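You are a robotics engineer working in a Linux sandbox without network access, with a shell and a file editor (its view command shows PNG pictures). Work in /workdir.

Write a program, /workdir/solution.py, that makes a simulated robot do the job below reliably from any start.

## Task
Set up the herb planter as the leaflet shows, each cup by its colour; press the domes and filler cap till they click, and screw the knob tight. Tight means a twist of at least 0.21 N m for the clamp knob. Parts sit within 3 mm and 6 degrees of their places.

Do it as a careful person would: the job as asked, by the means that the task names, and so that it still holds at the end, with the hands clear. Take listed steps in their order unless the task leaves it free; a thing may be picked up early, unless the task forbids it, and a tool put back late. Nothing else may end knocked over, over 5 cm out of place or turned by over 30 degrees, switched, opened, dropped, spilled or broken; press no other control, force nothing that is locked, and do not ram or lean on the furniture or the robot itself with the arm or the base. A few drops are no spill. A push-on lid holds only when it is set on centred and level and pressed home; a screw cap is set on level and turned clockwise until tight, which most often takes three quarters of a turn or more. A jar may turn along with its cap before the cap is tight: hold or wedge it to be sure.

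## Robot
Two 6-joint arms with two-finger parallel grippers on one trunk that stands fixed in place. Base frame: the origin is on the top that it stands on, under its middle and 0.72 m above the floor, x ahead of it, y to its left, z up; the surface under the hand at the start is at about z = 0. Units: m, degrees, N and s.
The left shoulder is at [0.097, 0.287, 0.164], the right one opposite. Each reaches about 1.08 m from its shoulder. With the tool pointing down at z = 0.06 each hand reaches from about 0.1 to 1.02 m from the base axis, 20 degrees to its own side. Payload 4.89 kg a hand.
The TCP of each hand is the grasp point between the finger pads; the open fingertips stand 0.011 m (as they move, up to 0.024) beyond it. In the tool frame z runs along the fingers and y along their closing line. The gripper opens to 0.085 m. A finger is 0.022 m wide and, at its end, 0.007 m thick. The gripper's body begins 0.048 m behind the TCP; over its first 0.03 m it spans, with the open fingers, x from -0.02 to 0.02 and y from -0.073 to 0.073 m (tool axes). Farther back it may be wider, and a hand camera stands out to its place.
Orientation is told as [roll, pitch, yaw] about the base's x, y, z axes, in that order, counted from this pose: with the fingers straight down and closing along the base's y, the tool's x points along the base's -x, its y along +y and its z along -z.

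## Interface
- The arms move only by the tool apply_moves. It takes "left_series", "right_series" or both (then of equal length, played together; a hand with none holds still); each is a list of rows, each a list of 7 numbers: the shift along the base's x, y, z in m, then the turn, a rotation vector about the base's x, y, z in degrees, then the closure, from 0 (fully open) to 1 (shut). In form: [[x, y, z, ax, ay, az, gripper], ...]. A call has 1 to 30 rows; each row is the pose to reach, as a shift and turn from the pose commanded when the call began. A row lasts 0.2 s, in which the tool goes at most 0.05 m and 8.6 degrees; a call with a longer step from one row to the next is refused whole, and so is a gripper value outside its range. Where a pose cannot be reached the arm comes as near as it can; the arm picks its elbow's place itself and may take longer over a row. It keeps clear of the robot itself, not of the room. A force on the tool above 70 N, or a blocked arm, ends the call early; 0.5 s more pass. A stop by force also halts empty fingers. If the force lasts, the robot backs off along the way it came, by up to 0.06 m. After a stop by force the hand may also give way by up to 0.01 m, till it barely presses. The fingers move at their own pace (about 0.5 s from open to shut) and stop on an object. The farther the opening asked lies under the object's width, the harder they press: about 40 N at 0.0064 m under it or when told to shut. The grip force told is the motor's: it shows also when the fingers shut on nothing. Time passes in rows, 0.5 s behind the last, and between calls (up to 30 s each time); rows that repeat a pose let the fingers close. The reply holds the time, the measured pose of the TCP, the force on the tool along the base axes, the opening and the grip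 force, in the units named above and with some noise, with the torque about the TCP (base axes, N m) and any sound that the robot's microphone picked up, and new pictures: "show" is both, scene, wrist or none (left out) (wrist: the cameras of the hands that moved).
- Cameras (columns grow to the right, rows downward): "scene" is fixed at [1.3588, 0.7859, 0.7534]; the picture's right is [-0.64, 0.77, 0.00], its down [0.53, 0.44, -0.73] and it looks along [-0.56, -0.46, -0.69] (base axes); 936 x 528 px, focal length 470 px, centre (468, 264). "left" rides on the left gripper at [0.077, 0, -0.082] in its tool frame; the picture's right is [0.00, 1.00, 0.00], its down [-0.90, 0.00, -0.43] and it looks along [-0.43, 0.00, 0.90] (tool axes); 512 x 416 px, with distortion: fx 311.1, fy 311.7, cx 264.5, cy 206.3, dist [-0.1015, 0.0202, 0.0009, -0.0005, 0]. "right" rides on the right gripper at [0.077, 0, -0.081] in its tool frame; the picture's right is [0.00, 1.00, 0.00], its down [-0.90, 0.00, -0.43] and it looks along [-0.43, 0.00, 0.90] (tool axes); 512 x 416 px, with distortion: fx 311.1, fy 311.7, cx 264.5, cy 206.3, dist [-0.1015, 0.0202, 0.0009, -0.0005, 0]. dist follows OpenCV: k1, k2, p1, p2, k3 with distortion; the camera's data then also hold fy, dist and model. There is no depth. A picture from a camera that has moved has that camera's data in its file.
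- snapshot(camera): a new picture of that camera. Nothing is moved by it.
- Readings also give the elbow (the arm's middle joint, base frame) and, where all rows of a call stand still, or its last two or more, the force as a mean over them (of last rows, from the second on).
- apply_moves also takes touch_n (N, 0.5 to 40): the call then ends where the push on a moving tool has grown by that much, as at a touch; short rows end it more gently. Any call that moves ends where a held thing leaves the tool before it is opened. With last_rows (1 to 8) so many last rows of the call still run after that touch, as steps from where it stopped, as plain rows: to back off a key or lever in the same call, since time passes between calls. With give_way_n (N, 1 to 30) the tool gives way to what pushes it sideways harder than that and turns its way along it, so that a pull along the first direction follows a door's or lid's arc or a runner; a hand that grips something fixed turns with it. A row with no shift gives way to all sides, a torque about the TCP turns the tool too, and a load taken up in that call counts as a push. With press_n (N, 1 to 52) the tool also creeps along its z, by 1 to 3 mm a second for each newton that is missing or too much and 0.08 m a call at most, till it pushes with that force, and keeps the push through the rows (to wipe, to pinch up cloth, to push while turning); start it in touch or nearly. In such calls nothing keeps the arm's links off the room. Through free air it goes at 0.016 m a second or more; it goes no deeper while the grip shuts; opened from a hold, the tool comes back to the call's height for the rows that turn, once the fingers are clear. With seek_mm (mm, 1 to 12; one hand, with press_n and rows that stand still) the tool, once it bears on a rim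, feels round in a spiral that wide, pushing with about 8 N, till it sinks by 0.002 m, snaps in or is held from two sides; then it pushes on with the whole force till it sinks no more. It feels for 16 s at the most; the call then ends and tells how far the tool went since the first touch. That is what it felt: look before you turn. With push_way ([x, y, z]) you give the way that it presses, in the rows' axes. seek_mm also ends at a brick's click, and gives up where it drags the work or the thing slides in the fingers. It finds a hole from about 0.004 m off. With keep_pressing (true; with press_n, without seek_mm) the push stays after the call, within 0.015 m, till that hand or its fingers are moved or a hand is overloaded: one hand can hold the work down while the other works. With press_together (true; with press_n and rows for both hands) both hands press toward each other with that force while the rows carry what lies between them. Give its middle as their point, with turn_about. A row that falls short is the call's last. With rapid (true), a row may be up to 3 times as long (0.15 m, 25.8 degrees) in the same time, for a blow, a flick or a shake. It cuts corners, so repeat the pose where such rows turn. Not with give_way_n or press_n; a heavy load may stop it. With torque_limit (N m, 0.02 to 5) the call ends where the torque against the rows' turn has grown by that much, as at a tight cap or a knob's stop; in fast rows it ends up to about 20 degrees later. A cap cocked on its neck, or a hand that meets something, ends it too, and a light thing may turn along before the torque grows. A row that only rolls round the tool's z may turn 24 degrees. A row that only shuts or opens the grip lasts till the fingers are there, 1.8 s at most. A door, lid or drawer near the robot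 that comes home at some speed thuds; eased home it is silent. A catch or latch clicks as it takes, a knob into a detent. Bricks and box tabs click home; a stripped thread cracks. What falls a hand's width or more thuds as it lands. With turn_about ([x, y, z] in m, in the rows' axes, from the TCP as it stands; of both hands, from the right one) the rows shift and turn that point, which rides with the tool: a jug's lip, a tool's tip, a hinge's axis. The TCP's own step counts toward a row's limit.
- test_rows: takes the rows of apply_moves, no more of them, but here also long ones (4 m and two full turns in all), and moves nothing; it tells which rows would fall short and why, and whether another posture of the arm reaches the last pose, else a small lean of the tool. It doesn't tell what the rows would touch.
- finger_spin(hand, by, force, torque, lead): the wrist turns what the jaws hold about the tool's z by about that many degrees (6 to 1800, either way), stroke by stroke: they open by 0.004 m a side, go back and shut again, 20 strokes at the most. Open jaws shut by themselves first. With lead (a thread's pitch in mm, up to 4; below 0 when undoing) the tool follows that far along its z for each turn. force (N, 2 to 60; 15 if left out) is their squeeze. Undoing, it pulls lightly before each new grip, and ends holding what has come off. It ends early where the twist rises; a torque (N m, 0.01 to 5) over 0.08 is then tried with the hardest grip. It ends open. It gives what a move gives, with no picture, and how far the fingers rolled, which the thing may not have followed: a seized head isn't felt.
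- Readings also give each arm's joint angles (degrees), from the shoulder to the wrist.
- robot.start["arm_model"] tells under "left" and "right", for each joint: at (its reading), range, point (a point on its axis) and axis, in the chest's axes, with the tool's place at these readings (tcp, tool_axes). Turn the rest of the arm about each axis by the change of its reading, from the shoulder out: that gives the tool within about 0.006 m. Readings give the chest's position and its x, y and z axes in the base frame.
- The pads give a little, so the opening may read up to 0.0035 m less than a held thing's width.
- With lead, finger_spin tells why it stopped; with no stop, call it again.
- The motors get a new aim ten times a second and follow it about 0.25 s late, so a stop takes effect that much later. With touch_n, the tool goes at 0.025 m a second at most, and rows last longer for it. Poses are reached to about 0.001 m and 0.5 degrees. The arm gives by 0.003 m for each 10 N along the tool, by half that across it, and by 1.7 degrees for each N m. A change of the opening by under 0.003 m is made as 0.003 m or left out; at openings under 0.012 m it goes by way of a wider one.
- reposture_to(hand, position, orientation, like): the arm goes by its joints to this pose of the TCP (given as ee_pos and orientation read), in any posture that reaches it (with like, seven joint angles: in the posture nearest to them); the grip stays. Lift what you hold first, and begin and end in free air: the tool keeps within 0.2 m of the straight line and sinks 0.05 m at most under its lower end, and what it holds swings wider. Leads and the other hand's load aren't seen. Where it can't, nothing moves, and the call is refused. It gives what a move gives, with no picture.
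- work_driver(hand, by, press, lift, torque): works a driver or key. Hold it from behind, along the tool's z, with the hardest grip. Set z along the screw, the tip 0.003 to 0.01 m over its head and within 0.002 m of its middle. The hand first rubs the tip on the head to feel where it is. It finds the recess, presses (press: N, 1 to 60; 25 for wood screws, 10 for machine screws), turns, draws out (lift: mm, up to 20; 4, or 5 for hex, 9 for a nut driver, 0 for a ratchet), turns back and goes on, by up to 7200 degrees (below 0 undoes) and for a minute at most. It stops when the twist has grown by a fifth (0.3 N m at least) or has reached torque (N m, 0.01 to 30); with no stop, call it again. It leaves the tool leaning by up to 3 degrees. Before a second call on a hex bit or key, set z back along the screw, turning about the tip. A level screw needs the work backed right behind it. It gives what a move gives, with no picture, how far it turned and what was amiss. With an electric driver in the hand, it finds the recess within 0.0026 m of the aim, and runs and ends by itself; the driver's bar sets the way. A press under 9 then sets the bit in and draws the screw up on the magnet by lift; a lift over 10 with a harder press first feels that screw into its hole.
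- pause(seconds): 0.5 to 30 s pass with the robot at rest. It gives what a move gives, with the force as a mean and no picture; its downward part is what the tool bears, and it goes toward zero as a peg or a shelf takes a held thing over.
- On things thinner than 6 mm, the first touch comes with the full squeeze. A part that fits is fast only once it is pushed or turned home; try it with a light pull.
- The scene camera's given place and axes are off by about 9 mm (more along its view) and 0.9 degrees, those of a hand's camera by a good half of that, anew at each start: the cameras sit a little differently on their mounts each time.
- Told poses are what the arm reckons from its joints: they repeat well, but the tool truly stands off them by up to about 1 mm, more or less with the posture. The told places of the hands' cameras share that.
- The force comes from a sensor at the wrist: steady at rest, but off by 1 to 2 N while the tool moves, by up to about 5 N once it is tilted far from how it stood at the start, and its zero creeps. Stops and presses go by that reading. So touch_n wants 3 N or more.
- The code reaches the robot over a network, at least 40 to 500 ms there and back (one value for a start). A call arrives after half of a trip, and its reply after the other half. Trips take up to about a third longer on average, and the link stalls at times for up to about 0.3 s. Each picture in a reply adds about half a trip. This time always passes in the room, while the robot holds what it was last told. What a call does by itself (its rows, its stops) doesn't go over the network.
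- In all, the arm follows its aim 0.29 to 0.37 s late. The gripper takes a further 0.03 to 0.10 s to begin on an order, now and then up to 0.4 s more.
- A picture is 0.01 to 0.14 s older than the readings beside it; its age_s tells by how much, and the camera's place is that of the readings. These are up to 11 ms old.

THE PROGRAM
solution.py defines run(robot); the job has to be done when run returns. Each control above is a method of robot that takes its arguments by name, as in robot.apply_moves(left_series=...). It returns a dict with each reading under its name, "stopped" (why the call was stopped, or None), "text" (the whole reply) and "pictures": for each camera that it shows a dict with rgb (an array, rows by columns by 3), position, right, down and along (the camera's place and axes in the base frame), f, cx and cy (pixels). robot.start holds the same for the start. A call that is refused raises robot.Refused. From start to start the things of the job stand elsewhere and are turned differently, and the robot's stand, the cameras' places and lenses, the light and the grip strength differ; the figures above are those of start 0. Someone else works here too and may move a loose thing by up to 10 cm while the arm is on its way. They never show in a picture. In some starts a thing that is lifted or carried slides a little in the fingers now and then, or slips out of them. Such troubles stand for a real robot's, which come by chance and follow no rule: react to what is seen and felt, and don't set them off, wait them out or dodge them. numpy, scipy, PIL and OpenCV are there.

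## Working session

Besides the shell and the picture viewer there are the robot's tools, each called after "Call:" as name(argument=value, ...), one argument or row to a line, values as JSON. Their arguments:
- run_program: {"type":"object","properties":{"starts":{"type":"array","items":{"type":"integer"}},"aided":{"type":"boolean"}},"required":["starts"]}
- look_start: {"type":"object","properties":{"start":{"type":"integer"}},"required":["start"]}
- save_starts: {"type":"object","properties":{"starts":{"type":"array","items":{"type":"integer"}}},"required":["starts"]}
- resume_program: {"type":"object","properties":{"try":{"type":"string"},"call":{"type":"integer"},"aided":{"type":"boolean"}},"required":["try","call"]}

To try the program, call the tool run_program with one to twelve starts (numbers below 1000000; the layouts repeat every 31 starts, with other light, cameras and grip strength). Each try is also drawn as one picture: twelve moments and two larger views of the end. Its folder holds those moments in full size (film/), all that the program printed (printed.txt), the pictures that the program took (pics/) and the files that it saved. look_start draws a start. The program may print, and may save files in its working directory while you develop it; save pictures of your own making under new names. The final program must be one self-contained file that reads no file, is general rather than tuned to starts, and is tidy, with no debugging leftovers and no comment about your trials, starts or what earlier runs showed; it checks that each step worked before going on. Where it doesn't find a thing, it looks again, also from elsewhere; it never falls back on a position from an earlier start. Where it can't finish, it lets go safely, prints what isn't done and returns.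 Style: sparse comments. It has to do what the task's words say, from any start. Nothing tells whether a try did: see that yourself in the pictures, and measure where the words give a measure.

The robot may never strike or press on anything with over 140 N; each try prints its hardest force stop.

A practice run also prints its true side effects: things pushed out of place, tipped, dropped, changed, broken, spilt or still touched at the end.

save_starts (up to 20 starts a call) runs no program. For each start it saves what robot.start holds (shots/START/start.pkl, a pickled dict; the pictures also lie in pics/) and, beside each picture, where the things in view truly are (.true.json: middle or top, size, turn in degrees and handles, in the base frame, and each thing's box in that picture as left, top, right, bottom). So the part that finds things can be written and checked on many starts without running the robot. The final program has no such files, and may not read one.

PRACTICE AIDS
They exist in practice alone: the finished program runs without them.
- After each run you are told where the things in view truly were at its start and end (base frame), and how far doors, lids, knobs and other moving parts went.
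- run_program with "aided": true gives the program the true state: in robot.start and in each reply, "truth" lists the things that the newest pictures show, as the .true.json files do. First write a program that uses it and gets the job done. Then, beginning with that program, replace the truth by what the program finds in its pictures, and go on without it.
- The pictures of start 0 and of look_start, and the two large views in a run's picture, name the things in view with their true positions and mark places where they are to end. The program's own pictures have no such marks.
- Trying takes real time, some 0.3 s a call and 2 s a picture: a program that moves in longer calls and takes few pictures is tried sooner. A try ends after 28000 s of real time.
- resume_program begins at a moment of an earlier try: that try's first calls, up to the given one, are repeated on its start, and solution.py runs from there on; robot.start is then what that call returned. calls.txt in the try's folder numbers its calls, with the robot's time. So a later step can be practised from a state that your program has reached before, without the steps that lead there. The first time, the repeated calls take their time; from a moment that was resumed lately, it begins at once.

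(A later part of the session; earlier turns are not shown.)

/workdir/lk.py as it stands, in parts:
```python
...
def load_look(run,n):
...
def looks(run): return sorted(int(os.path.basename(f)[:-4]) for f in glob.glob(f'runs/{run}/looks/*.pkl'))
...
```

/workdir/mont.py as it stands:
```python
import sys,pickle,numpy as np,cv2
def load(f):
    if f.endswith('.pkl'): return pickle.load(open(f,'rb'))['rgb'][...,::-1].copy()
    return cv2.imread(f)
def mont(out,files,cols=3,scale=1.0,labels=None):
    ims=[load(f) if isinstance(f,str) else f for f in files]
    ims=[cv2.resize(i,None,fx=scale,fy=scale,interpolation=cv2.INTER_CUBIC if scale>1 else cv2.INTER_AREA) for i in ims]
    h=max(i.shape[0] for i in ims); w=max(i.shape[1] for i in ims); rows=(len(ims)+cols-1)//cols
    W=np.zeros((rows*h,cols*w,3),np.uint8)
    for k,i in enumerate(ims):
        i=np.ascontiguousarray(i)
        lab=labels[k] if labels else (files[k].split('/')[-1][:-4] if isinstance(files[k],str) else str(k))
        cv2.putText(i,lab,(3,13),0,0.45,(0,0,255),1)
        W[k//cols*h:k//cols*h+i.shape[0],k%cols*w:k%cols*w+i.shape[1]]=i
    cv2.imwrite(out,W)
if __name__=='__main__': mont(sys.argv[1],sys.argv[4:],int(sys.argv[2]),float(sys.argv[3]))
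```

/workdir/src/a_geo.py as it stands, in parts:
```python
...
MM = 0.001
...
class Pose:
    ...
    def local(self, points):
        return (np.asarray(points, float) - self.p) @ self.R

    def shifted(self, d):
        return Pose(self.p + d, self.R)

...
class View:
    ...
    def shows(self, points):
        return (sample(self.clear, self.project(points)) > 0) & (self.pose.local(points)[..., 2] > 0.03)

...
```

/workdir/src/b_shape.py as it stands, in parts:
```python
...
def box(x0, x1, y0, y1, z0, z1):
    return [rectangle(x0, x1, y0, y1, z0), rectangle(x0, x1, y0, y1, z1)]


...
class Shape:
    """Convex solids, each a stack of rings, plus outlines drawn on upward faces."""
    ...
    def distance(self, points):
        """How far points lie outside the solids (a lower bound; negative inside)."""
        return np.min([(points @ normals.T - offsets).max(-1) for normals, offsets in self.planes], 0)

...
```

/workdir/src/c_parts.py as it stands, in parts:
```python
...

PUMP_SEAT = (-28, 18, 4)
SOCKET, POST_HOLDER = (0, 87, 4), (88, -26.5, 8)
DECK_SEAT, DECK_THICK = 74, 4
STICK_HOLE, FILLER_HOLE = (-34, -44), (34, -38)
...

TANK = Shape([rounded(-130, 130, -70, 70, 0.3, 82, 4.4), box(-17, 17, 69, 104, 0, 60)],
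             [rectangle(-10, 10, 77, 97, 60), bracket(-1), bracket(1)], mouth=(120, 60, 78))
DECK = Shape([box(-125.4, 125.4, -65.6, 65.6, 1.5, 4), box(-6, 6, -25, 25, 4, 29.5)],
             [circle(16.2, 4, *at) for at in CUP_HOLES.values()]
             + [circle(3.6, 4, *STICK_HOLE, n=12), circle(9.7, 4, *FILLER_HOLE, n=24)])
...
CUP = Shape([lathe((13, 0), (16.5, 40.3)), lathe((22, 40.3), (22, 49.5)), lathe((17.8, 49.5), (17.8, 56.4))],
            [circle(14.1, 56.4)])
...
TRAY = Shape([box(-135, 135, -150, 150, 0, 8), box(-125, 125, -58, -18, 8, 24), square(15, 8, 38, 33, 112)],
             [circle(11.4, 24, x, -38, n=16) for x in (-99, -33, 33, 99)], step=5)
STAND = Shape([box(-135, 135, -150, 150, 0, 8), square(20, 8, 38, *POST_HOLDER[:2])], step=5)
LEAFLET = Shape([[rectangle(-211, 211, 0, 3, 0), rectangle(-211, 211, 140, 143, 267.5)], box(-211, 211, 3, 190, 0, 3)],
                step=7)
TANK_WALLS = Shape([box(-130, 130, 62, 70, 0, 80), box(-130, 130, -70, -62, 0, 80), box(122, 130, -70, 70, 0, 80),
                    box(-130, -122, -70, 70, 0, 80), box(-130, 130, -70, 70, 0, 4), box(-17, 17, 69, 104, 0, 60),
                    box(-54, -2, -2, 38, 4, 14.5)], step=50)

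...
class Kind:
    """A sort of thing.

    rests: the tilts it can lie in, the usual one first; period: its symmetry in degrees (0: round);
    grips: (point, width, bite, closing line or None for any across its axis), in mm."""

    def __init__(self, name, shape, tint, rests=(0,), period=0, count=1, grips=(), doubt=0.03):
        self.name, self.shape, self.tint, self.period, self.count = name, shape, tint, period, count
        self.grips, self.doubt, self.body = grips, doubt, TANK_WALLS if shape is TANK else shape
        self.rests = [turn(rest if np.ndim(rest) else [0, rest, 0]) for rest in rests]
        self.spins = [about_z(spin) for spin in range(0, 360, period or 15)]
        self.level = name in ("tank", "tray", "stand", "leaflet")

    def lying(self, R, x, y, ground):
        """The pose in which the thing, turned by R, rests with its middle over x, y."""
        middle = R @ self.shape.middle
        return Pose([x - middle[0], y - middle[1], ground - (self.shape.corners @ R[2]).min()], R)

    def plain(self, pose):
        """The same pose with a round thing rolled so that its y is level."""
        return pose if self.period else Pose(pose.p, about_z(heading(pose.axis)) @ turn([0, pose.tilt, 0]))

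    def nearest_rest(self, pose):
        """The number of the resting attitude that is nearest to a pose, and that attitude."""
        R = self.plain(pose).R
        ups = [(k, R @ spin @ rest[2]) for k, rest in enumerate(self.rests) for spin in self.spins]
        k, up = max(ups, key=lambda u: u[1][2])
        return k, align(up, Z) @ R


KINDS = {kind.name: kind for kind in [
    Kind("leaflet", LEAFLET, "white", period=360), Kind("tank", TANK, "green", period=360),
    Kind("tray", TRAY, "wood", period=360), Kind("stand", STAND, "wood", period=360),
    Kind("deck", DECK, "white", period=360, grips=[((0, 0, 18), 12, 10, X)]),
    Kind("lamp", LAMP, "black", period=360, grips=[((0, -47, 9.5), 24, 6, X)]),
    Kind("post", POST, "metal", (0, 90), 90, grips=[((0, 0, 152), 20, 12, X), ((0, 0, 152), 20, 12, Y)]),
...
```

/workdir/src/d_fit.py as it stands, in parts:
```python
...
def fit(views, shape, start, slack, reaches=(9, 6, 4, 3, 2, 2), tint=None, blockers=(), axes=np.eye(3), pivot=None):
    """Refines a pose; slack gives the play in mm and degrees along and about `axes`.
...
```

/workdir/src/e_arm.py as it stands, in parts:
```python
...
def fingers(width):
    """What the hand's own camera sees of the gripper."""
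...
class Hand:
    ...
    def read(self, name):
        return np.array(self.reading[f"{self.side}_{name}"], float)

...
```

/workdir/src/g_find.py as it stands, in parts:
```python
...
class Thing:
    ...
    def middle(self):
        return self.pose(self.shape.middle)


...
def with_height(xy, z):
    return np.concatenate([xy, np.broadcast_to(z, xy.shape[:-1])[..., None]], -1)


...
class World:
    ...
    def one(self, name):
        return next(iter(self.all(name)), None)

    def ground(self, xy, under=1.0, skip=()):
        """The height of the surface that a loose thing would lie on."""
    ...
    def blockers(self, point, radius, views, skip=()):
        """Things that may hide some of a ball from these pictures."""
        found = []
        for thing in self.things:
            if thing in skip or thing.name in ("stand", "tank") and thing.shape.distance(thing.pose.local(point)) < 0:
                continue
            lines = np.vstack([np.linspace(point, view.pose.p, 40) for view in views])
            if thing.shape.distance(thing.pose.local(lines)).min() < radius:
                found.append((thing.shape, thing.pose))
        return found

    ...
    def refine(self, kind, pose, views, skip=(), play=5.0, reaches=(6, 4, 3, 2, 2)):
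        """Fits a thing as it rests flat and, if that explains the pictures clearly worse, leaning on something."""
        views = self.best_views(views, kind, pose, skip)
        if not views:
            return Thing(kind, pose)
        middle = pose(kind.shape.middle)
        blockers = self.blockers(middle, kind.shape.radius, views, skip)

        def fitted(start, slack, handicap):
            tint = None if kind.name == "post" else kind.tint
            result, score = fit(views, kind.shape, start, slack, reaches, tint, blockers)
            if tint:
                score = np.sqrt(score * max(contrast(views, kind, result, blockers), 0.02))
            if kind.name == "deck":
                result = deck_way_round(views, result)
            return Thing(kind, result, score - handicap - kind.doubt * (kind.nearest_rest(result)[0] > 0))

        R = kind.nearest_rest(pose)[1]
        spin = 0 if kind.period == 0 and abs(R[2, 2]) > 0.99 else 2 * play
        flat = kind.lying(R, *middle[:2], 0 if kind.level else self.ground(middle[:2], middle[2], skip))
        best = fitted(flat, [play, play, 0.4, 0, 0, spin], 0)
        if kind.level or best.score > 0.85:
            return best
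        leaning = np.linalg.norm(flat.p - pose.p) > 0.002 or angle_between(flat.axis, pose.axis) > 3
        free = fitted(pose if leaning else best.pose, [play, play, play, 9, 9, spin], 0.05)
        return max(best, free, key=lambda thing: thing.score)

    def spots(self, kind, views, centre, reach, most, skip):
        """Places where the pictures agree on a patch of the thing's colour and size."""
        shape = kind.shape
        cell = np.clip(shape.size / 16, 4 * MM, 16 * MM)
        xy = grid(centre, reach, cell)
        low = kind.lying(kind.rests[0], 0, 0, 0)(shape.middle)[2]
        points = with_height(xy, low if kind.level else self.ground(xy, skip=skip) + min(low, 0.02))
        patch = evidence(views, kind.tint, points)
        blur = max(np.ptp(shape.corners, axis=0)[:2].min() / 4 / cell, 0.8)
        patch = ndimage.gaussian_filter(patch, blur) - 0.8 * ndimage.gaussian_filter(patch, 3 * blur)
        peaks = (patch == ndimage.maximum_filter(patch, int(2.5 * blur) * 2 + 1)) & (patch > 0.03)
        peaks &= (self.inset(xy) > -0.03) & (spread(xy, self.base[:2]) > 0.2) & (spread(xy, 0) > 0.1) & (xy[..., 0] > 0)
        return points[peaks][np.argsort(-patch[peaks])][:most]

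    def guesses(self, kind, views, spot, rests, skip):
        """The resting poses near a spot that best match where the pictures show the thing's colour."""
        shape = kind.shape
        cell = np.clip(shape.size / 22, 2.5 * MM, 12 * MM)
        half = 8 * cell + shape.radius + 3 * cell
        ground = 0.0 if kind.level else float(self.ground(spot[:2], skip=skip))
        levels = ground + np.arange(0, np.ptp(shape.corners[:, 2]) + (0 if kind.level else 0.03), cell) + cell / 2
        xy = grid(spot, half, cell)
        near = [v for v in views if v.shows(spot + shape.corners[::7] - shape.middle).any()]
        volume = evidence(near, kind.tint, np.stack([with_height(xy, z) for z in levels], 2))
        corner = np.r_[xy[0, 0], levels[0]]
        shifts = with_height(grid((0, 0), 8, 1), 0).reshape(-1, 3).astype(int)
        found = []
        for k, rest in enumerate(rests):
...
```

View /workdir/start0/pics/000_scene.png

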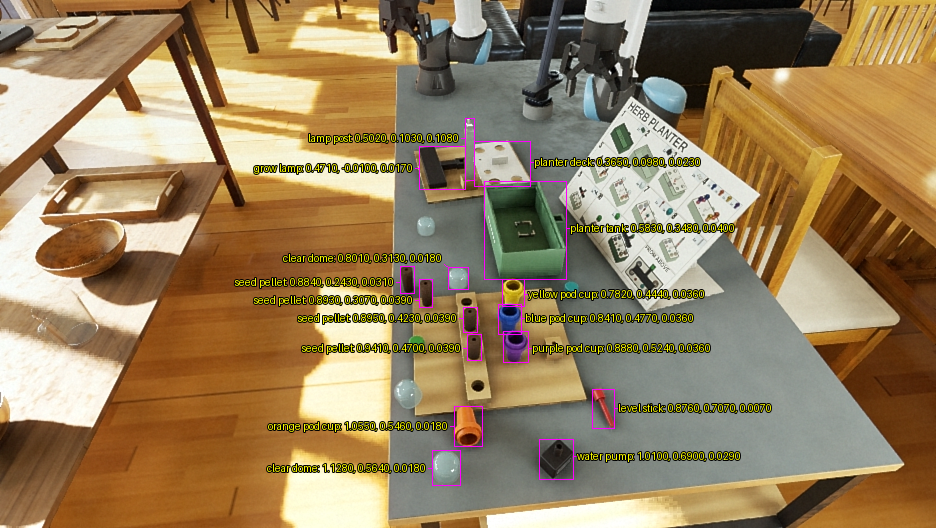

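```bash
cd /workdir && ls; ls runs runs/011_start26 | head -60; cat lk.py t3.py tplan.py; cat runs/011_start26/printed.txt | cut -c1-220 | head -120
```

```text
005_start26_cal.npy
arm_model.pkl
ba.py
base.py
build.sh
dev.py
devrun.py
dims1.py
dims2.py
exp1.py
exp2.py
expbase.py
lk.py
mont.py
mot.py
mounts.pkl
pics
runs
shots
solution.py
src
start0
sv.py
t1.py
t2.py
t3.py
t4.py
tfind.py
tplan.py
v
runs:
003_start0
004_start0
005_start26
006_start26
007_start26
008_start0
008_start1
008_start10
008_start11
008_start2
008_start3
008_start4
008_start5
008_start6
008_start7
008_start8
008_start9
009_start12
009_start13
009_start14
009_start15
009_start16
009_start17
009_start18
009_start19
009_start20
009_start21
009_start22
009_start23
010_start24
010_start25
010_start26
010_start27
010_start28
010_start29
010_start30
010_start31
010_start34
010_start42
011_start13
011_start22
011_start26

runs/011_start26:
calls.txt
film
film.png
looks
pics
printed.txt
solution.py
state0.pkl
state1.pkl
state2.pkl
state3.pkl
state4.pkl
exec(open('dev.py').read())
def load_look(run,n):
    d=pickle.load(open(f'runs/{run}/looks/{n:03d}.pkl','rb')); s=d['state']
    v=View(d['pic'],Pose(*s['mount']),s['grey']); T=Pose(d['ee'],d['R']); v.cover(fingers(d['w']).silhouette(v,T),4)
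    W=World(np.array([.06,.42,.164])); W.edges=s['edges']
    for nm,p,R,sc,home in s['things']:
        t=Thing(KINDS[nm],Pose(p,R),sc); t.home=home; W.things.append(t)
    held=None
    if s['held']: held=(W.things[s['held'][0]],Pose(*s['held'][1])); held[0].pose=T@held[1]
    return v,W,T,held
def looks(run): return sorted(int(os.path.basename(f)[:-4]) for f in glob.glob(f'runs/{run}/looks/*.pkl'))
if __name__=='__main__':
    ims=[];lab=[]; zoom=float(sys.argv[1]); cols=int(sys.argv[2])
    for a in sys.argv[3:]:
        run,ns,*names=a.split(':')
        for n in ns.split(','):
            n=min(looks(run),key=lambda k:abs(k-int(n))); v,W,T,held=load_look(run,n)
            items=[(t.shape,t.pose) for t in W.things if (t.name in names[0].split(',') if names else True) and v.shows(t.pose(t.shape.outline)).mean()>.05]
            ims.append(draw(v,items,zoom=zoom,crop=False)); lab.append(f'{run[-7:]} {n}')
    mont('v/m.png',ims,cols,1,lab)
exec(open('dev.py').read())
BASE=np.array([.06,.42,.164])
def world(s,skip=()):
    W=World(BASE); th,W.edges=pickle.load(open(f'v/world{s}.pkl','rb')); W.things=[Thing(KINDS[n],Pose(p,R),sc) for n,p,R,sc in th if n not in skip]; return W
def tiles(W,vs,t,n=3,size=200):
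    out=[]
    for v in W.best_views(vs,t.kind,t.pose,[t])[:n]: out.append(draw(v,[(t.shape,t.pose)],size=size,pad=25))
    return out+[np.zeros((size,size,3),np.uint8)]*(n-len(out))
def why(P,T,width,skip=()):
    q=P.arm.inverse(T.p,T.R)
    if np.isnan(q[0,0]): return 'IK'
    b=gripper_balls(width); _,_,l,r=P.arm.forward(q); c=np.vstack([T(b[:,:3]),l[0]]); r=np.r_[b[:,3],r+.004]; best=(9,)
    for t in P.world.things+[None]:
        if t in skip: continue
        d=(t.kind.body.distance(t.pose.local(c)) if t else c[:,2])-r; k=d.argmin()
        best=min(best,(round(float(d[k])*1e3,1),t.name if t else 'table',f'g{k}' if k<len(b) else f'l{k-len(b)}'))
    return best
exec(open('t3.py').read())
import time
def setup(s):
    W=world(s); arm=Kinematics(raw(s)['start'],'left'); return W,arm,Planner(W,arm)
if __name__=='__main__':
 for s in map(int,sys.argv[1:]):
    W,arm,P=setup(s); near=np.array([0,20,80,90,90,0.]); out=[]; t0=time.time(); L=W.one('leaflet'); L0=L.pose
    for seat in SEATS:
        c=[t for t in W.all(seat.part) if not t.home]
        c.sort(key=lambda t:(not P.can_do(t,seat),spread(t.middle,arm.base))); t=c[0]
        if not P.can_do(t,seat):
            res=[]
            for name,d in (('back',Y),('bl',unit(Y-X)),('br',unit(Y+X)),('l',-X),('r',X)):
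                for k in (2,4,6,8,10,13,16,20):
                    L.pose=L0@Pose(d*k/100)
                    if P.can_do(t,seat): res.append(f'{name}{k}'); break
            L.pose=L0; out.append(f'{seat.part}(r{spread(t.middle,arm.base):.2f}):'+','.join(res))
        h=W.one(seat.host).pose; t.pose=Pose(h(seat.place.p),about_z(h.yaw)); t.home=True
    print(s,f'{time.time()-t0:.0f}s base gap{LEAFLET.distance(L0.local([.06,.42,0.002]))*100:.0f}',L0.local([.06,.42,0])[:2].round(2),*out,flush=True)
30 53s mount [ 3.5 -4.4  6.2] [] 23
30 53s ==== STEP 0 pump cpu 14
32 71s sight pump [0.3 0.9 0.1] tilt 0 score 0.73
34 74s sight pump [-0.2 -0.1 -0. ] tilt 0 score 0.71
37 82s grip pump tilt 0 direct True w 43.9/44.0 [-0.3  0.2  0.7] [0.9 0.3 0.2]
40 87s hold pump [-0.   0.1 -0. ] [ 0.1 -0.2 -0. ] 0.77
40 87s hold pump [ 0.2  0.2 -0.6] [ 0.1 -0.7  0. ] 0.79
40 87s host tank [-0.2  0.8 -0. ] -0.05 0.83
43 90s hold pump [-0.4  0.1 -0.2] [ 0.1 -0.4  0. ] 0.77
43 90s hold pump [-0.3  0.1 -0.6] [ 0.1 -0.9  0. ] 0.80
43 90s host tank [ 0.1  0.4 -0. ] -0.01 0.73
47 96s stopped touch
47 96s down pump left 1.9 [0.4 0. ] [0.5 0.1 1.2]
50 100s confirm pump [ 0.4 -0.3  0.6] tilt 0.3 yaw 0.1 0.68
50 100s ==== STEP 1 deck cpu 15
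52 104s sight deck [ 0.6  0.5 -0.3] tilt 0 score 0.89
54 107s sight deck [ 0.1 -0.1  0.4] tilt 0 score 0.86
57 114s grip deck tilt 0 direct True w 11.9/12.0 [-0.2  0.3 -0.2] [-0.2 -0.3  0.2]
61 123s hold deck [-0.   0.1 -0.1] [-0.1 -1.1  0. ] 0.56
61 123s hold deck [ 0.1  0.  -0.7] [ 0.1 -1.   0. ] 0.59
61 123s host tank [ 0.4 -1.2  0. ] 0.04 0.89
64 128s hold deck [-0.2 -0.1 -0.1] [ 0.2 -0.5 -0. ] 0.57
64 128s hold deck [-0.  -0.1 -0.9] [ 0.2  0.2 -0. ] 0.59
64 128s host tank [-0.3  0.3 -0. ] -0.06 0.89
66 131s stopped touch
66 131s down deck left 4.3 [-0.2 -0.3] [ 0.3  0.  -1.6]
67 149s seek left -3.9 [ 0.1 -0.3] the left tool went since the first touch: [0.0001, 0.0, -0.002]
70 152s confirm deck [-0.2 -0.1 -0. ] tilt 0.1 yaw 0.0 0.57
70 152s ==== STEP 2 blue cpu 16
72 156s sight blue [0.2 0.1 0.2] tilt 0 score 0.87
74 159s sight blue [ 0.1 -0.1 -0. ] tilt 0 score 0.88
77 167s grip blue tilt 0 direct True w 43.9/44.0 [0.4 0.4 0.2] [0.2 0.  0.2]
80 173s hold blue [ 0.6 -0.2  0.1] [ 0.1  0.5 -0. ] 0.69
80 173s hold blue [ 0.5 -0.3  0.5] [0.1 0.7 0. ] 0.70
80 173s host deck [-1.1 -0.6 -0. ] 0.03 0.37
83 179s stopped touch
83 179s down blue left -1.4 [-0.2 -0.1] [0.3 0.1 0.8]
86 182s confirm blue [ 0.  -0.6 -0.3] tilt 0.3 yaw 0.0 0.73
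86 182s ==== STEP 3 orange cpu 17
88 188s sight orange [-0.1 -0.1  0.2] tilt 0 score 0.85
90 191s sight orange [-0.2  0.   0. ] tilt 0 score 0.85
93 200s grip orange tilt 8 direct True w 43.5/44.0 [-0.3 -0.4  0.4] [ 0.1 -0.8  0.2]
96 206s hold orange [-0.  -0.1 -0.2] [ 0.   0.3 -0. ] 0.65
96 206s hold orange [ 0.1 -0.2 -0.4] [ 0.1  0.4 -0. ] 0.68
96 206s host deck [ 0.4  0.2 -0. ] -0.07 0.53
101 214s stopped touch
101 214s down orange left -0.9 [ 0.6 -0.1] [ 0.7 -0.5  1. ]
104 217s confirm orange [-0.1 -0.6 -0.5] tilt 0.4 yaw 0.0 0.73
104 217s ==== STEP 4 yellow cpu 19
106 220s sight yellow [-0.7 -0.2  0.1] tilt 0 score 0.78
108 222s sight yellow [ 0.2 -0.1  0. ] tilt 0 score 0.79
111 230s grip yellow tilt 0 direct True w 43.9/44.0 [ 0.1 -0.1  0.9] [-0.2 -0.1  2.8]
114 235s hold yellow [0.3 0.1 0. ] [-0.   0.6 -0. ] 0.61
114 235s hold yellow [0.2 0.1 0.4] [-0.   0.8 -0. ] 0.63
114 235s host deck [0. 0. 0.] 0.00 0.17
116 237s track tank 0.00 []
116 237s MISHAP the planter isn't where it was
119 241s hold yellow [ 0.1 -0.   0.1] [0.  0.1 0. ] 0.61
119 241s hold yellow [-0.  -0.1  0.4] [ 0.   0.2 -0. ] 0.61
119 241s host deck [0. 0. 0.] 0.00 0.17
121 243s track tank 0.00 [(array([13.5, 65.3, -0.1]), 0, 0.3)]
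121 243s MISHAP the planter isn't where it was
124 248s hold yellow [0.1 0.1 0.2] [-0.  -0.2  0. ] 0.64
124 248s hold yellow [-0.2  0.1  0.6] [-0.  -0.3 -0. ] 0.63
124 248s host deck [ 1.1 -1.2 -0. ] 0.05 0.33
130 256s stopped touch
130 256s down yellow left 35.4 [-2.5 -0.1] [-0.4  0.  -0.2]
131 274s seek left 22.0 [-2.5  2.2] the left tool went since the first touch: [-0.0006, 0.0023, -0.0085]
131 274s MISHAP the yellow doesn't go in
134 280s hold yellow [ 0. -0.  0.] [-0. -0. -0.] 0.10
134 280s hold yellow [0.1 0.  0.5] [ 0.  -1.1 -0. ] 0.17
136 284s aside yellow [0.7 0.5 0. ] tilt 0 tool 1 [-0.3 -0.6 -8.1]
140 290s track yellow 0.05 [(array([33.6,  3.4, -1.2]), 77, 0.58)]
140 290s sight yellow [33.6  3.4 -1.2] tilt 77 score 0.58
142 293s sight yellow [-0.4  0.3  1.7] tilt 78 score 0.58
145 301s grip yellow tilt 18 direct False w 43.5/44.0 [0.2 0.1 0.4] [-0.2 -1.3 -0.3]
148 309s hold yellow [ 0.2  0.1 -0.1] [-0.   0.2  0. ] 0.48
148 309s hold yellow [-0.3 -0.   2. ] [ 0.   0.3 -0. ] 0.61
150 313s stopped touch
150 313s aside yellow [0.7 0.8 0. ] tilt 0 tool 60 [ 0.6  0.1 -0.8]
154 320s sight yellow [-0.4 -1.5  0.7] tilt 0 score 0.82
156 323s sight yellow [-0.2 -0.3  0.1] tilt 0 score 0.86
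159 332s grip yellow tilt 23 direct False w 0.0/44.0 [-0.1  0.6  0.1] [-0.1 -2.8  0. ]
159 332s MISHAP the yellow isn't gripped well
163 338s track yellow 0.00 [(array([-79.2,  -7.1,  -0.1]), 0, 0.85)]
163 338s sight yellow [-79.2  -7.1  -0.1] tilt 0 score 0.85
165 342s sight yellow [ 0.  -0.1  0. ] tilt 0 score 0.85
169 353s grip yellow tilt 30 direct False w 43.5/44.0 [-1.  -0.5 -0.1] [-0.4 -2.5 -0.8]
172 357s hold yellow [ 0.3 -0.1  0.1] [ 0.   0.2 -0. ] 0.73
172 357s hold yellow [ 0.2 -0.1  0.3] [0.  0.3 0. ] 0.74
174 361s stopped touch
174 361s aside yellow [0.6 0.8 0. ] tilt 0 tool 30 [0.1 0.5 0.1]
178 367s sight yellow [-0.1  0.6 -0.1] tilt 0 score 0.81
180 372s sight yellow [-0.1 -0.6 -0.1] tilt 0 score 0.82
183 381s grip yellow tilt 30 direct False w 42.8/44.0 [0.4 0.1 0.3] [-0.7 -2.7 -0.1]
186 384s hold yellow [0.1 0.1 0. ] [ 0.   0.2 -0. ] 0.70
186 384s hold yellow [0.  0.2 0.2] [ 0.1  0.3 -0. ] 0.74
188 388s stopped touch
188 388s aside yellow [0.6 0.8 0. ] tilt 0 tool 30 [-0.2  0.5 -0.1]
192 395s sight yellow [-0.2  0.6  0.1] tilt 0 score 0.80
194 400s sight yellow [-0.1 -0.3 -0. ] tilt 0 score 0.83
197 409s grip yellow tilt 30 direct False w 42.8/44.0 [-0.3  0.  -0.1] [-0.9 -2.8 -0.1]
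200 412s hold yellow [ 0.   0.1 -0.2] [-0.   0.3  0. ] 0.71
200 412s hold yellow [ 0.1  0.2 -0.2] [-0.   0.3  0. ] 0.72
202 416s stopped touch
202 416s aside yellow [0.6 0.8 0. ] tilt 0 tool 30 [0.2 0.  0.1]
206 423s sight yellow [ 0.1  0.6 -0. ] tilt 0 score 0.80
208 428s sight yellow [-0.1 -0.3 -0. ] tilt 0 score 0.83
211 437s grip yellow tilt 30 direct False w 42.8/44.0 [-0.5 -0.1  0.6] [ 0.1 -3.4  0.2]
214 440s hold yellow [ 0.3  0.2 -0. ] [-0.   0.2  0. ] 0.70
214 440s hold yellow [ 0.4  0.3 -0.1] [-0.1  0.4  0. ] 0.74
216 444s stopped touch
216 444s aside yellow [0.6 0.8 0. ] tilt 0 tool 30 [ 0.6 -0.4 -0.2]
220 451s sight yellow [-0.4  0.7  0.2] tilt 0 score 0.81
222 455s sight yellow [-0.3 -0.5 -0. ] tilt 0 score 0.82
225 464s grip yellow tilt 30 direct False w 43.9/44.0 [-0.3 -0.3  0. ] [-0.6 -2.9  0.2]
228 467s hold yellow [-0.1  0.  -0.1] [0.  0.2 0. ] 0.72
228 467s hold yellow [-0.1  0.1 -0.1] [0.  0.3 0. ] 0.73
230 471s stopped touch
230 471s aside yellow [0.6 0.8 0. ] tilt 0 tool 30 [ 0.5  0.3 -0.1]
```

```bash
cd /workdir && cat dev.py | head -70; python lk.py 1.5 2 011_start26:80,114,124,134:tank,deck,yellow,blue,orange; ls v | head -50
```

```text
import glob,pickle,json,sys,os
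for f in sorted(glob.glob('/workdir/src/*.py')): exec(compile(open(f).read(),f,'exec'))
def note(*a): print(*a)
from mont import mont,load
np.set_printoptions(precision=4,suppress=True,linewidth=160)
def rough_mask(v):
    m=np.ones(v.clear.shape,np.uint8)
    cv2.fillPoly(m,[np.array([[0,416],[0,385],[50,362],[100,295],[135,272],[150,310],[85,416]]),np.array([[512,416],[512,385],[460,345],[405,275],[375,275],[365,310],[430,416]])],0)
    m[:2]=0;m[-2:]=0;m[:,:2]=0;m[:,-2:]=0
    v.clear=m; return v
def V(f,mount=None): return rough_mask(View(pickle.load(open(f,'rb')),mount))
def draw(v,items,zoom=3,crop=True,pad=12,size=None):
    im=v.rgb[...,::-1].astype(np.uint8); uvs=[]
    for shape,pose in items:
        i,o=shape.visible(pose.local(v.pose.p)); uvs.append((v.project(pose(shape.points[i])),o))
    al=np.vstack([u for u,o in uvs]) if uvs else None
    if crop:
        lo=np.clip(al.min(0)-pad,0,np.array(im.shape[1::-1])-20).astype(int); hi=np.clip(al.max(0)+pad,lo+20,im.shape[1::-1]).astype(int)
    else: lo=np.zeros(2,int); hi=np.array(im.shape[1::-1])
    if size: zoom=size/max(hi-lo)
    im=cv2.resize(im[lo[1]:hi[1],lo[0]:hi[0]],None,fx=zoom,fy=zoom,interpolation=cv2.INTER_CUBIC)
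    for uv,o in uvs:
        for p,q in zip((uv-lo+.5)*zoom-.5,o): cv2.circle(im,(int(p[0]*16),int(p[1]*16)),12,(255,255,0) if q else (255,0,255),-1,cv2.LINE_AA,4)
    return im
def ortho(v,pose,z,xr,yr,res=.25):
    xs=np.arange(xr[0],xr[1],res); ys=np.arange(yr[1],yr[0],-res)
    P=np.stack([*np.meshgrid(xs,ys),np.full((len(ys),len(xs)),z)],-1)*MM
    im=sample(v.rgb,v.project(pose(P)))[...,::-1].clip(0,255).astype(np.uint8).copy()
    for x in range(int(np.ceil(xr[0]/10))*10,int(xr[1]),10):
        u=int((x-xr[0])/res); cv2.line(im,(u,0),(u,6),(0,255,255)); 
        if x%20==0: cv2.putText(im,str(x),(u-10,28),0,.4,(0,255,255))
    for y in range(int(np.ceil(yr[0]/10))*10,int(yr[1]),10):
        u=int((yr[1]-y)/res); cv2.line(im,(0,u),(6,u),(0,255,255)); cv2.putText(im,str(y),(8,u+4),0,.4,(0,255,255))
    return im
def fit_dims(groups,make,dims,free,reaches=(6,4,3,2,2,2),step=2.,slack_d=3,verbose=True):
    """groups: [views,pose,slack]"""
    from scipy.optimize import least_squares
    dims=dict(dims); orig=Shape.counts
    for reach in reaches:
        Shape.counts=staticmethod(orig); keep=[]
        def rec(l): keep.append(orig(l)); return keep[0]
        Shape.counts=staticmethod(rec); sh=make(dims); 
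        Shape.counts=staticmethod(lambda l:keep[0])
        ms=[[(v,match_edges(v,sh,g[1],reach)) for v in g[0]] for g in groups]
        n=len(free); cache={}
        def mk(x):
            k=tuple(x[:n])
            if k not in cache: cache[k]=make({**dims,**{f:dims[f]+x[i]*1000 for i,f in enumerate(free)}})
            return cache[k]
        def ps(x,j): return Pose(groups[j][1].p).nudged(x[n+6*j:n+6*j+6])@Pose(R=groups[j][1].R)
        def misses(x):
            s=mk(x); return np.concatenate([edge_misses(v,s,ps(x,j),m) for j,mm in enumerate(ms) for v,m in mm if m])
        w=np.concatenate([m[3] for mm in ms for v,m in mm if m])
        sl=np.r_[np.full(n,slack_d*MM),np.concatenate([np.r_[np.array(g[2][:3])*MM,np.radians(g[2][3:])]+1e-7 for g in groups])]
        x=solve(misses,w,sl,np.zeros(len(sl)),.45*reach); r=misses(x)
        for j,g in enumerate(groups): g[1]=ps(x,j)
        for i,f in enumerate(free): dims[f]+=x[i]*1000
    Shape.counts=staticmethod(orig)
    if verbose:
        print({k:round(float(v),2) for k,v in dims.items()},'med',np.median(np.abs(r[w>0])).round(2),'found',(w>0).mean().round(2))
        for g in groups: print('   ',g[1].p,round(g[1].yaw,2),round(g[1].tilt,2))
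    return dims
STARTS=list(range(32))+[34,42]
def raw(s): return pickle.load(open(glob.glob(f'/workdir/runs/0[01][089]_start{s}/survey.pkl')[0],'rb'))
def truth(s):
    out=[]
    for f in glob.glob(f'/workdir/shots/{s%31}/**/*.true.json',recursive=True):
        for t in json.load(open(f))['things']:
            if not any(o['centre']==t['centre'] for o in out): out.append(t)
    return out
a.png
b.png
cols.pkl
f1.txt
f2.txt
m.png
m0.png
m007.png
m1.png
sc0.png
sc12.png
sc16.png
sc20.png
sc24.png
sc28.png
sc4.png
sc8.png
t.py
t2.py
world0.pkl
world1.pkl
world10.pkl
world11.pkl
world12.pkl
world13.pkl
world14.pkl
world15.pkl
world16.pkl
world17.pkl
world18.pkl
world19.pkl
world2.pkl
world20.pkl
world21.pkl
world22.pkl
world23.pkl
world24.pkl
world25.pkl
world26.pkl
world27.pkl
world28.pkl
world29.pkl
world3.pkl
world30.pkl
world31.pkl
world34.pkl
world4.pkl
world42.pkl
world5.pkl
world6.pkl
```

View /workdir/v/m.png

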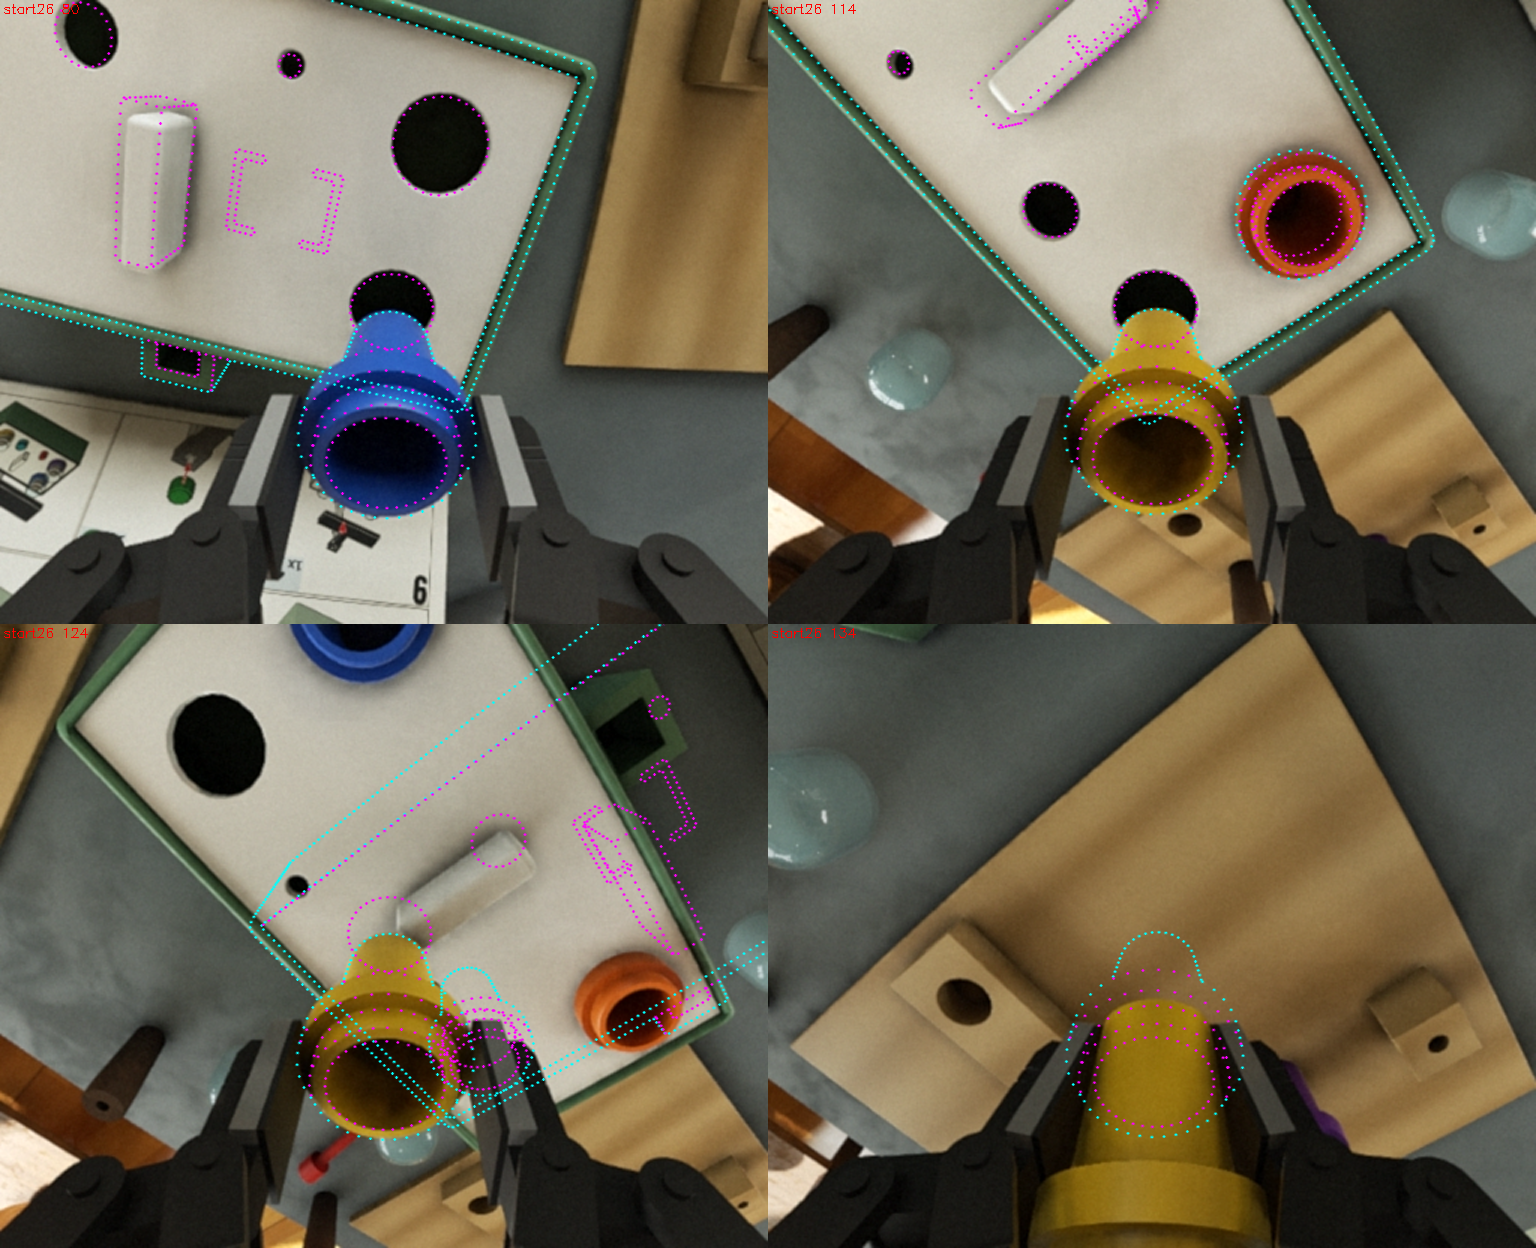

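```bash
cd /workdir
python - <<'E'
import re
def sub(f,a,b,n=1):
    s=open(f).read(); assert s.count(a)>=1,(f,a); open(f,'w').write(s.replace(a,b) if n==0 else s.replace(a,b,n))
c='src/c_parts.py'
sub(c,'DECK_SEAT, DECK_THICK = 74, 4','DECK_SEAT, DECK_THICK = 72.5, 4')
sub(c,'PUMP_SEAT = (-28, 18, 4)','PUMP_SEAT = (-28, 18, 5)')
sub(c,'''TANK_WALLS = Shape([box(-130, 130, 62, 70, 0, 80), box(-130, 130, -70, -62, 0, 80), box(122, 130, -70, 70, 0, 80),
                    box(-130, -122, -70, 70, 0, 80), box(-130, 130, -70, 70, 0, 4), box(-17, 17, 69, 104, 0, 60),
                    box(-54, -2, -2, 38, 4, 14.5)], step=50)''','''TANK_WALLS = Shape(walls(8, 72) + walls(3.8, 81) + [box(-130, 130, -70, 70, 0, 4), box(-17, 17, 69, 104, 0, 60),
                                                    box(-54, -2, -2, 38, 4, 14.4)], step=50)''')
sub(c,'''TANK = Shape(''','''def walls(thick, top):
    return [box(-130, 130, 70 - thick, 70, 0, top), box(-130, 130, -70, thick - 70, 0, top),
            box(130 - thick, 130, -70, 70, 0, top), box(-130, thick - 130, -70, 70, 0, top)]


TANK = Shape(''')
sub(c,'''    grips: (point, width, bite, closing line or None for any across its axis), in mm."""

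    def __init__(self, name, shape, tint, rests=(0,), period=0, count=1, grips=(), doubt=0.03):''','''    grips: (point, width, bite, closing line or None for any across its axis), in mm;
    floor: the height at which it stands, if it always stands level."""

    def __init__(self, name, shape, tint, rests=(0,), period=0, count=1, grips=(), doubt=0.03, floor=None):''')
sub(c,'''        self.level = name in ("tank", "tray", "stand", "leaflet")''','''        self.floor, self.level = floor, floor is not None''')
sub(c,'''    Kind("leaflet", LEAFLET, "white", period=360), Kind("tank", TANK, "green", period=360),
    Kind("tray", TRAY, "wood", period=360), Kind("stand", STAND, "wood", period=360),''','''    Kind("leaflet", LEAFLET, "white", period=360, floor=0), Kind("tank", TANK, "green", period=360, floor=0),
    Kind("tray", TRAY, "wood", period=360, floor=0), Kind("stand", STAND, "wood", period=360, floor=0),''')
s=open(c).read(); open(c,'w').write(s.rstrip('\n')+'\nSEATED_DECK = Kind("deck", DECK, "white", period=360, floor=(DECK_SEAT + 1.5) * MM)\n')
g='src/g_find.py'
sub(g,'''            if thing in skip or thing.name in ("stand", "tank") and thing.shape.distance(thing.pose.local(point)) < 0:
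                continue
            lines = np.vstack([np.linspace(point, view.pose.p, 40) for view in views])
            if thing.shape.distance(thing.pose.local(lines)).min() < radius:
                found.append((thing.shape, thing.pose))
        return found''','''            if thing in skip or thing.name == "stand" and thing.shape.distance(thing.pose.local(point)) < 0:
                continue
            lines = np.vstack([np.linspace(point, view.pose.p, 40) for view in views])
            if thing.kind.body.distance(thing.pose.local(lines)).min() < radius:
                found.append((thing.kind.body, thing.pose))
        return found''')
sub(g,'0 if kind.level else self.ground(middle[:2], middle[2], skip))','kind.floor if kind.level else self.ground(middle[:2], middle[2], skip))')
sub(g,'''        points = with_height(xy, low if kind.level else self.ground''','''        points = with_height(xy, kind.floor + low if kind.level else self.ground''')
sub(g,'ground = 0.0 if kind.level else','ground = kind.floor if kind.level else')
sub(g,'''            if kind.name == "deck":
                result''','''            if kind is KINDS["deck"]:
                result''')
E
grep -n "def track" -A16 src/g_find.py | head -5; python - <<'E'
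exec(open('/workdir/lk.py').read().split("if __name__")[0].replace("open('dev.py')","open('/workdir/dev.py')"))
os.chdir('/workdir')
for run in ('011_start26','011_start22','011_start13'):
  for n in looks(run):
    try: v,W,T,held=load_look(run,n)
    except Exception as e: continue
    d=W.one('deck')
    if d and d.home and held and v.shows(d.pose(d.shape.outline)).mean()>.3:
        out=[]
        for dz in (0,-1.5):
            p=d.pose.shifted(dz*MM*Z); bl=W.blockers(d.middle,d.shape.radius,[v],[d])
            bl=[(b,q.shifted(dz*MM*Z) if b is CUP and q is not held[0].pose else q) for b,q in bl]
            pose,sc=fit([v],DECK,p,[2,2,.05,0,0,1],(9,6,4,3,2,2),'white',bl)
            out+=[((pose.p-p.p)/MM).round(1),round(sc,2)]
        pose,sc=fit([v],DECK,p,[2,2,3,0,0,1],(9,6,4,3,2,2),'white',bl)
        print(run,n,*out,'free z',round(pose.p[2]/MM,1),round(sc,2))
E
```

```text
249:    def track(self, thing, views):
250-        """Finds a thing again, where it was or, in the newest picture, nearby."""
251-        found = self.refine(thing.kind, thing.pose, views, [thing], reaches=(9, 6, 4, 3, 2, 2))
252-        if found.score < 0.5:
253-            skip = self.planter() if thing.name == "tank" else [thing]
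011_start26 80 [ 1.8 -1.3 -0. ] 0.55 [ 0.9 -0.9 -0. ] 0.57 free z 71.2 0.66
011_start26 96 [ 0.6 -1.8 -0. ] 0.62 [ 1.  -0.6  0. ] 0.67 free z 71.7 0.7
011_start26 114 [-0.7  0.  -0. ] 0.65 [ 0.3 -0.1 -0. ] 0.61 free z 71.6 0.65
011_start26 116 [-0.7 -0.3 -0. ] 0.69 [ 0.  -0.4 -0. ] 0.68 free z 71.4 0.72
011_start26 119 [-0.9 -0.1 -0. ] 0.63 [ 0.1 -0.2  0. ] 0.63 free z 71.6 0.65
011_start26 121 [-0.8 -0.2 -0. ] 0.69 [-0.  -0.3 -0. ] 0.67 free z 71.2 0.73
011_start26 124 [-0.7  0.9 -0. ] 0.13 [-0.5  0.7 -0. ] 0.16 free z 71.8 0.17
011_start22 76 [ 1.1 -0.1 -0. ] 0.73 [ 1.3 -0.1  0. ] 0.79 free z 72.5 0.79
011_start22 78 [ 1.2 -0.1 -0. ] 0.7 [ 1.4 -0.1 -0. ] 0.77 free z 72.2 0.77
011_start22 81 [ 1.4  0.3 -0. ] 0.73 [1.7 0.2 0. ] 0.79 free z 72.6 0.79
011_start22 83 [ 1.2 -0.  -0. ] 0.7 [ 1.4 -0.1 -0. ] 0.76 free z 72.4 0.76
011_start22 86 [1.7 0.3 0. ] 0.76 [2.  0.2 0. ] 0.78 free z 72.6 0.78
011_start22 88 [ 1.5  0.3 -0. ] 0.71 [ 1.7  0.2 -0. ] 0.76 free z 72.4 0.76
011_start22 105 [ 1.1  0.7 -0. ] 0.48 [0.6 0.4 0. ] 0.53 free z 72.7 0.55
011_start22 107 [ 1.7 -0.2 -0. ] 0.56 [ 1.9 -0.4  0. ] 0.64 free z 72.7 0.64
011_start22 110 [-0.6  1.3 -0. ] 0.52 [0.2 0.3 0. ] 0.51 free z 72.9 0.52
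011_start22 112 [ 0.8  0.4 -0. ] 0.53 [0.5 0.4 0. ] 0.6 free z 72.7 0.6
011_start22 115 [-0.5  1.5 -0. ] 0.52 [0.2 0.6 0. ] 0.5 free z 72.8 0.51
011_start22 117 [ 1.2  0.3 -0. ] 0.53 [ 1.4 -0.  -0. ] 0.63 free z 72.6 0.61
011_start22 135 [-0.8  1.6 -0. ] 0.51 [0.1 0.4 0. ] 0.5 free z 72.6 0.5
011_start22 137 [ 1.1  0.3 -0. ] 0.5 [ 1.5 -0.4 -0. ] 0.6 free z 72.3 0.6
011_start22 140 [-0.6  1.8 -0. ] 0.53 [ 0.2  0.5 -0. ] 0.49 free z 72.7 0.49
011_start22 142 [-0.5  1.1 -0. ] 0.58 [ 1.4 -0.4 -0. ] 0.59 free z 72.2 0.6
011_start22 145 [-0.5  1.8 -0. ] 0.52 [0.3 0.6 0. ] 0.5 free z 72.7 0.5
011_start22 147 [-0.2  1.5 -0. ] 0.57 [ 1.7 -0.1 -0. ] 0.6 free z 72.0 0.62
011_start22 164 [ 0.9 -0.2 -0. ] 0.51 [ 0.9 -0.2 -0. ] 0.58 free z 71.5 0.62
011_start22 184 [ 0.8  1.4 -0. ] 0.58 [ 0.5  0.5 -0. ] 0.66 free z 71.6 0.71
011_start22 186 [-0.   1.8 -0. ] 0.61 [ 0.1  0.8 -0. ] 0.61 free z 71.0 0.69
011_start22 189 [ 0.8  0.5 -0. ] 0.64 [ 0.5 -0.5 -0. ] 0.68 free z 71.6 0.7
011_start22 191 [-0.8 -0.5 -0. ] 0.55 [ 0.2 -0.3 -0. ] 0.59 free z 71.0 0.66
011_start22 194 [ 0.8  0.7 -0. ] 0.62 [ 0.6 -0.3 -0. ] 0.68 free z 71.6 0.71
011_start22 196 [-0.5 -0.  -0. ] 0.54 [ 0.2 -0.3 -0. ] 0.58 free z 71.0 0.64
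011_start22 213 [ 0.6 -1.3 -0. ] 0.7 [ 0.6 -1.6  0. ] 0.74 free z 72.6 0.74
011_start22 215 [ 0.4 -1.2 -0. ] 0.73 [ 0.4 -1.4 -0. ] 0.78 free z 72.1 0.79
011_start22 218 [ 0.5 -1.3 -0. ] 0.67 [ 0.5 -1.6 -0. ] 0.74 free z 72.5 0.74
011_start22 220 [ 0.3 -1.6 -0. ] 0.74 [ 0.3 -1.9 -0. ] 0.77 free z 72.5 0.77
011_start22 223 [ 0.4 -1.3 -0. ] 0.7 [ 0.4 -1.6  0. ] 0.74 free z 72.6 0.74
011_start22 225 [ 0.5 -1.4 -0. ] 0.75 [ 0.5 -1.6 -0. ] 0.79 free z 72.3 0.8
011_start22 243 [ 0.4 -1.4  0. ] 0.73 [-0.6 -0.7 -0. ] 0.71 free z 73.0 0.75
011_start22 245 [ 0.4 -1.3 -0. ] 0.68 [ 0.6 -1.5 -0. ] 0.76 free z 72.3 0.76
011_start22 248 [ 0.6 -1.4 -0. ] 0.73 [-0.4 -0.6 -0. ] 0.74 free z 72.3 0.74
011_start22 250 [ 0.7 -1.5 -0. ] 0.68 [ 0.9 -1.6 -0. ] 0.76 free z 72.1 0.76
011_start22 253 [ 0.4 -1.3 -0. ] 0.73 [ 0.6 -1.4 -0. ] 0.75 free z 72.3 0.71
011_start22 255 [ 0.4 -1.4 -0. ] 0.69 [ 0.5 -1.5 -0. ] 0.76 free z 72.3 0.76
011_start22 272 [ 0.5 -1.3 -0. ] 0.63 [ 0.7 -1.3  0. ] 0.67 free z 72.3 0.67
011_start22 274 [ 0.5 -1.3 -0. ] 0.63 [ 0.8 -1.4 -0. ] 0.73 free z 72.1 0.73
011_start22 277 [ 0.3 -1.6 -0. ] 0.62 [ 0.3 -1.4 -0. ] 0.67 free z 72.2 0.67
011_start22 279 [ 0.3 -1.4 -0. ] 0.62 [ 0.5 -1.4 -0. ] 0.71 free z 72.1 0.72
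011_start13 77 [ 1.7  0.6 -0. ] 0.56 [ 1.6  1.1 -0. ] 0.57 free z 71.3 0.62
011_start13 79 [ 0.3  2.1 -0. ] 0.7 [0.9 1.6 0. ] 0.71 free z 70.5 0.75
011_start13 82 [ 1.6  0.2 -0. ] 0.53 [ 1.6  0.6 -0. ] 0.62 free z 71.8 0.61
011_start13 84 [ 0.3  1.4 -0. ] 0.72 [ 1.5  0.2 -0. ] 0.7 free z 71.1 0.73
011_start13 87 [ 1.2 -0.  -0. ] 0.5 [ 1.1  0.4 -0. ] 0.59 free z 71.7 0.61
011_start13 89 [ 0.9 -0.2 -0. ] 0.57 [ 1.   0.1 -0. ] 0.7 free z 70.6 0.76
011_start13 106 [ 0.7  1.9 -0. ] 0.58 [ 1.5  1.3 -0. ] 0.59 free z 71.3 0.67
011_start13 108 [ 0.5  1.6 -0. ] 0.68 [ 1.   1.3 -0. ] 0.62 free z 70.7 0.71
011_start13 111 [ 0.2  1.6 -0. ] 0.64 [ 1.   1.2 -0. ] 0.64 free z 71.6 0.68
011_start13 113 [ 0.1  1.6 -0. ] 0.67 [ 0.7  1.3 -0. ] 0.67 free z 71.1 0.69
011_start13 116 [ 0.3  1.8 -0. ] 0.62 [ 1.1  1.4 -0. ] 0.62 free z 71.5 0.66
011_start13 118 [-0.2  1.6 -0. ] 0.68 [ 0.3  1.3 -0. ] 0.67 free z 71.4 0.7
011_start13 135 [0.6 1.4 0. ] 0.58 [ 0.9  1.1 -0. ] 0.52 free z 71.3 0.59
011_start13 137 [ 0.5  1.2 -0. ] 0.57 [ 0.7  0.9 -0. ] 0.6 free z 70.8 0.69
011_start13 140 [0.4 1.4 0. ] 0.59 [ 0.7  1.2 -0. ] 0.54 free z 71.4 0.6
011_start13 142 [ 0.3  1.3 -0. ] 0.55 [ 0.5  1.1 -0. ] 0.58 free z 71.0 0.67
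011_start13 145 [0.6 1.4 0. ] 0.59 [ 0.9  1.1 -0. ] 0.53 free z 71.4 0.57
011_start13 147 [ 0.4  1.4 -0. ] 0.53 [ 0.7  1.  -0. ] 0.6 free z 71.0 0.66
011_start13 164 [0.3 1.3 0. ] 0.56 [ 0.6  1.  -0. ] 0.53 free z 71.6 0.58
011_start13 166 [ 0.4  1.2 -0. ] 0.56 [ 0.5  0.9 -0. ] 0.61 free z 71.3 0.67
011_start13 169 [0.5 1.6 0. ] 0.56 [ 0.8  1.3 -0. ] 0.53 free z 71.4 0.59
011_start13 171 [ 0.4  1.4 -0. ] 0.57 [ 0.6  1.1 -0. ] 0.6 free z 70.9 0.67
```

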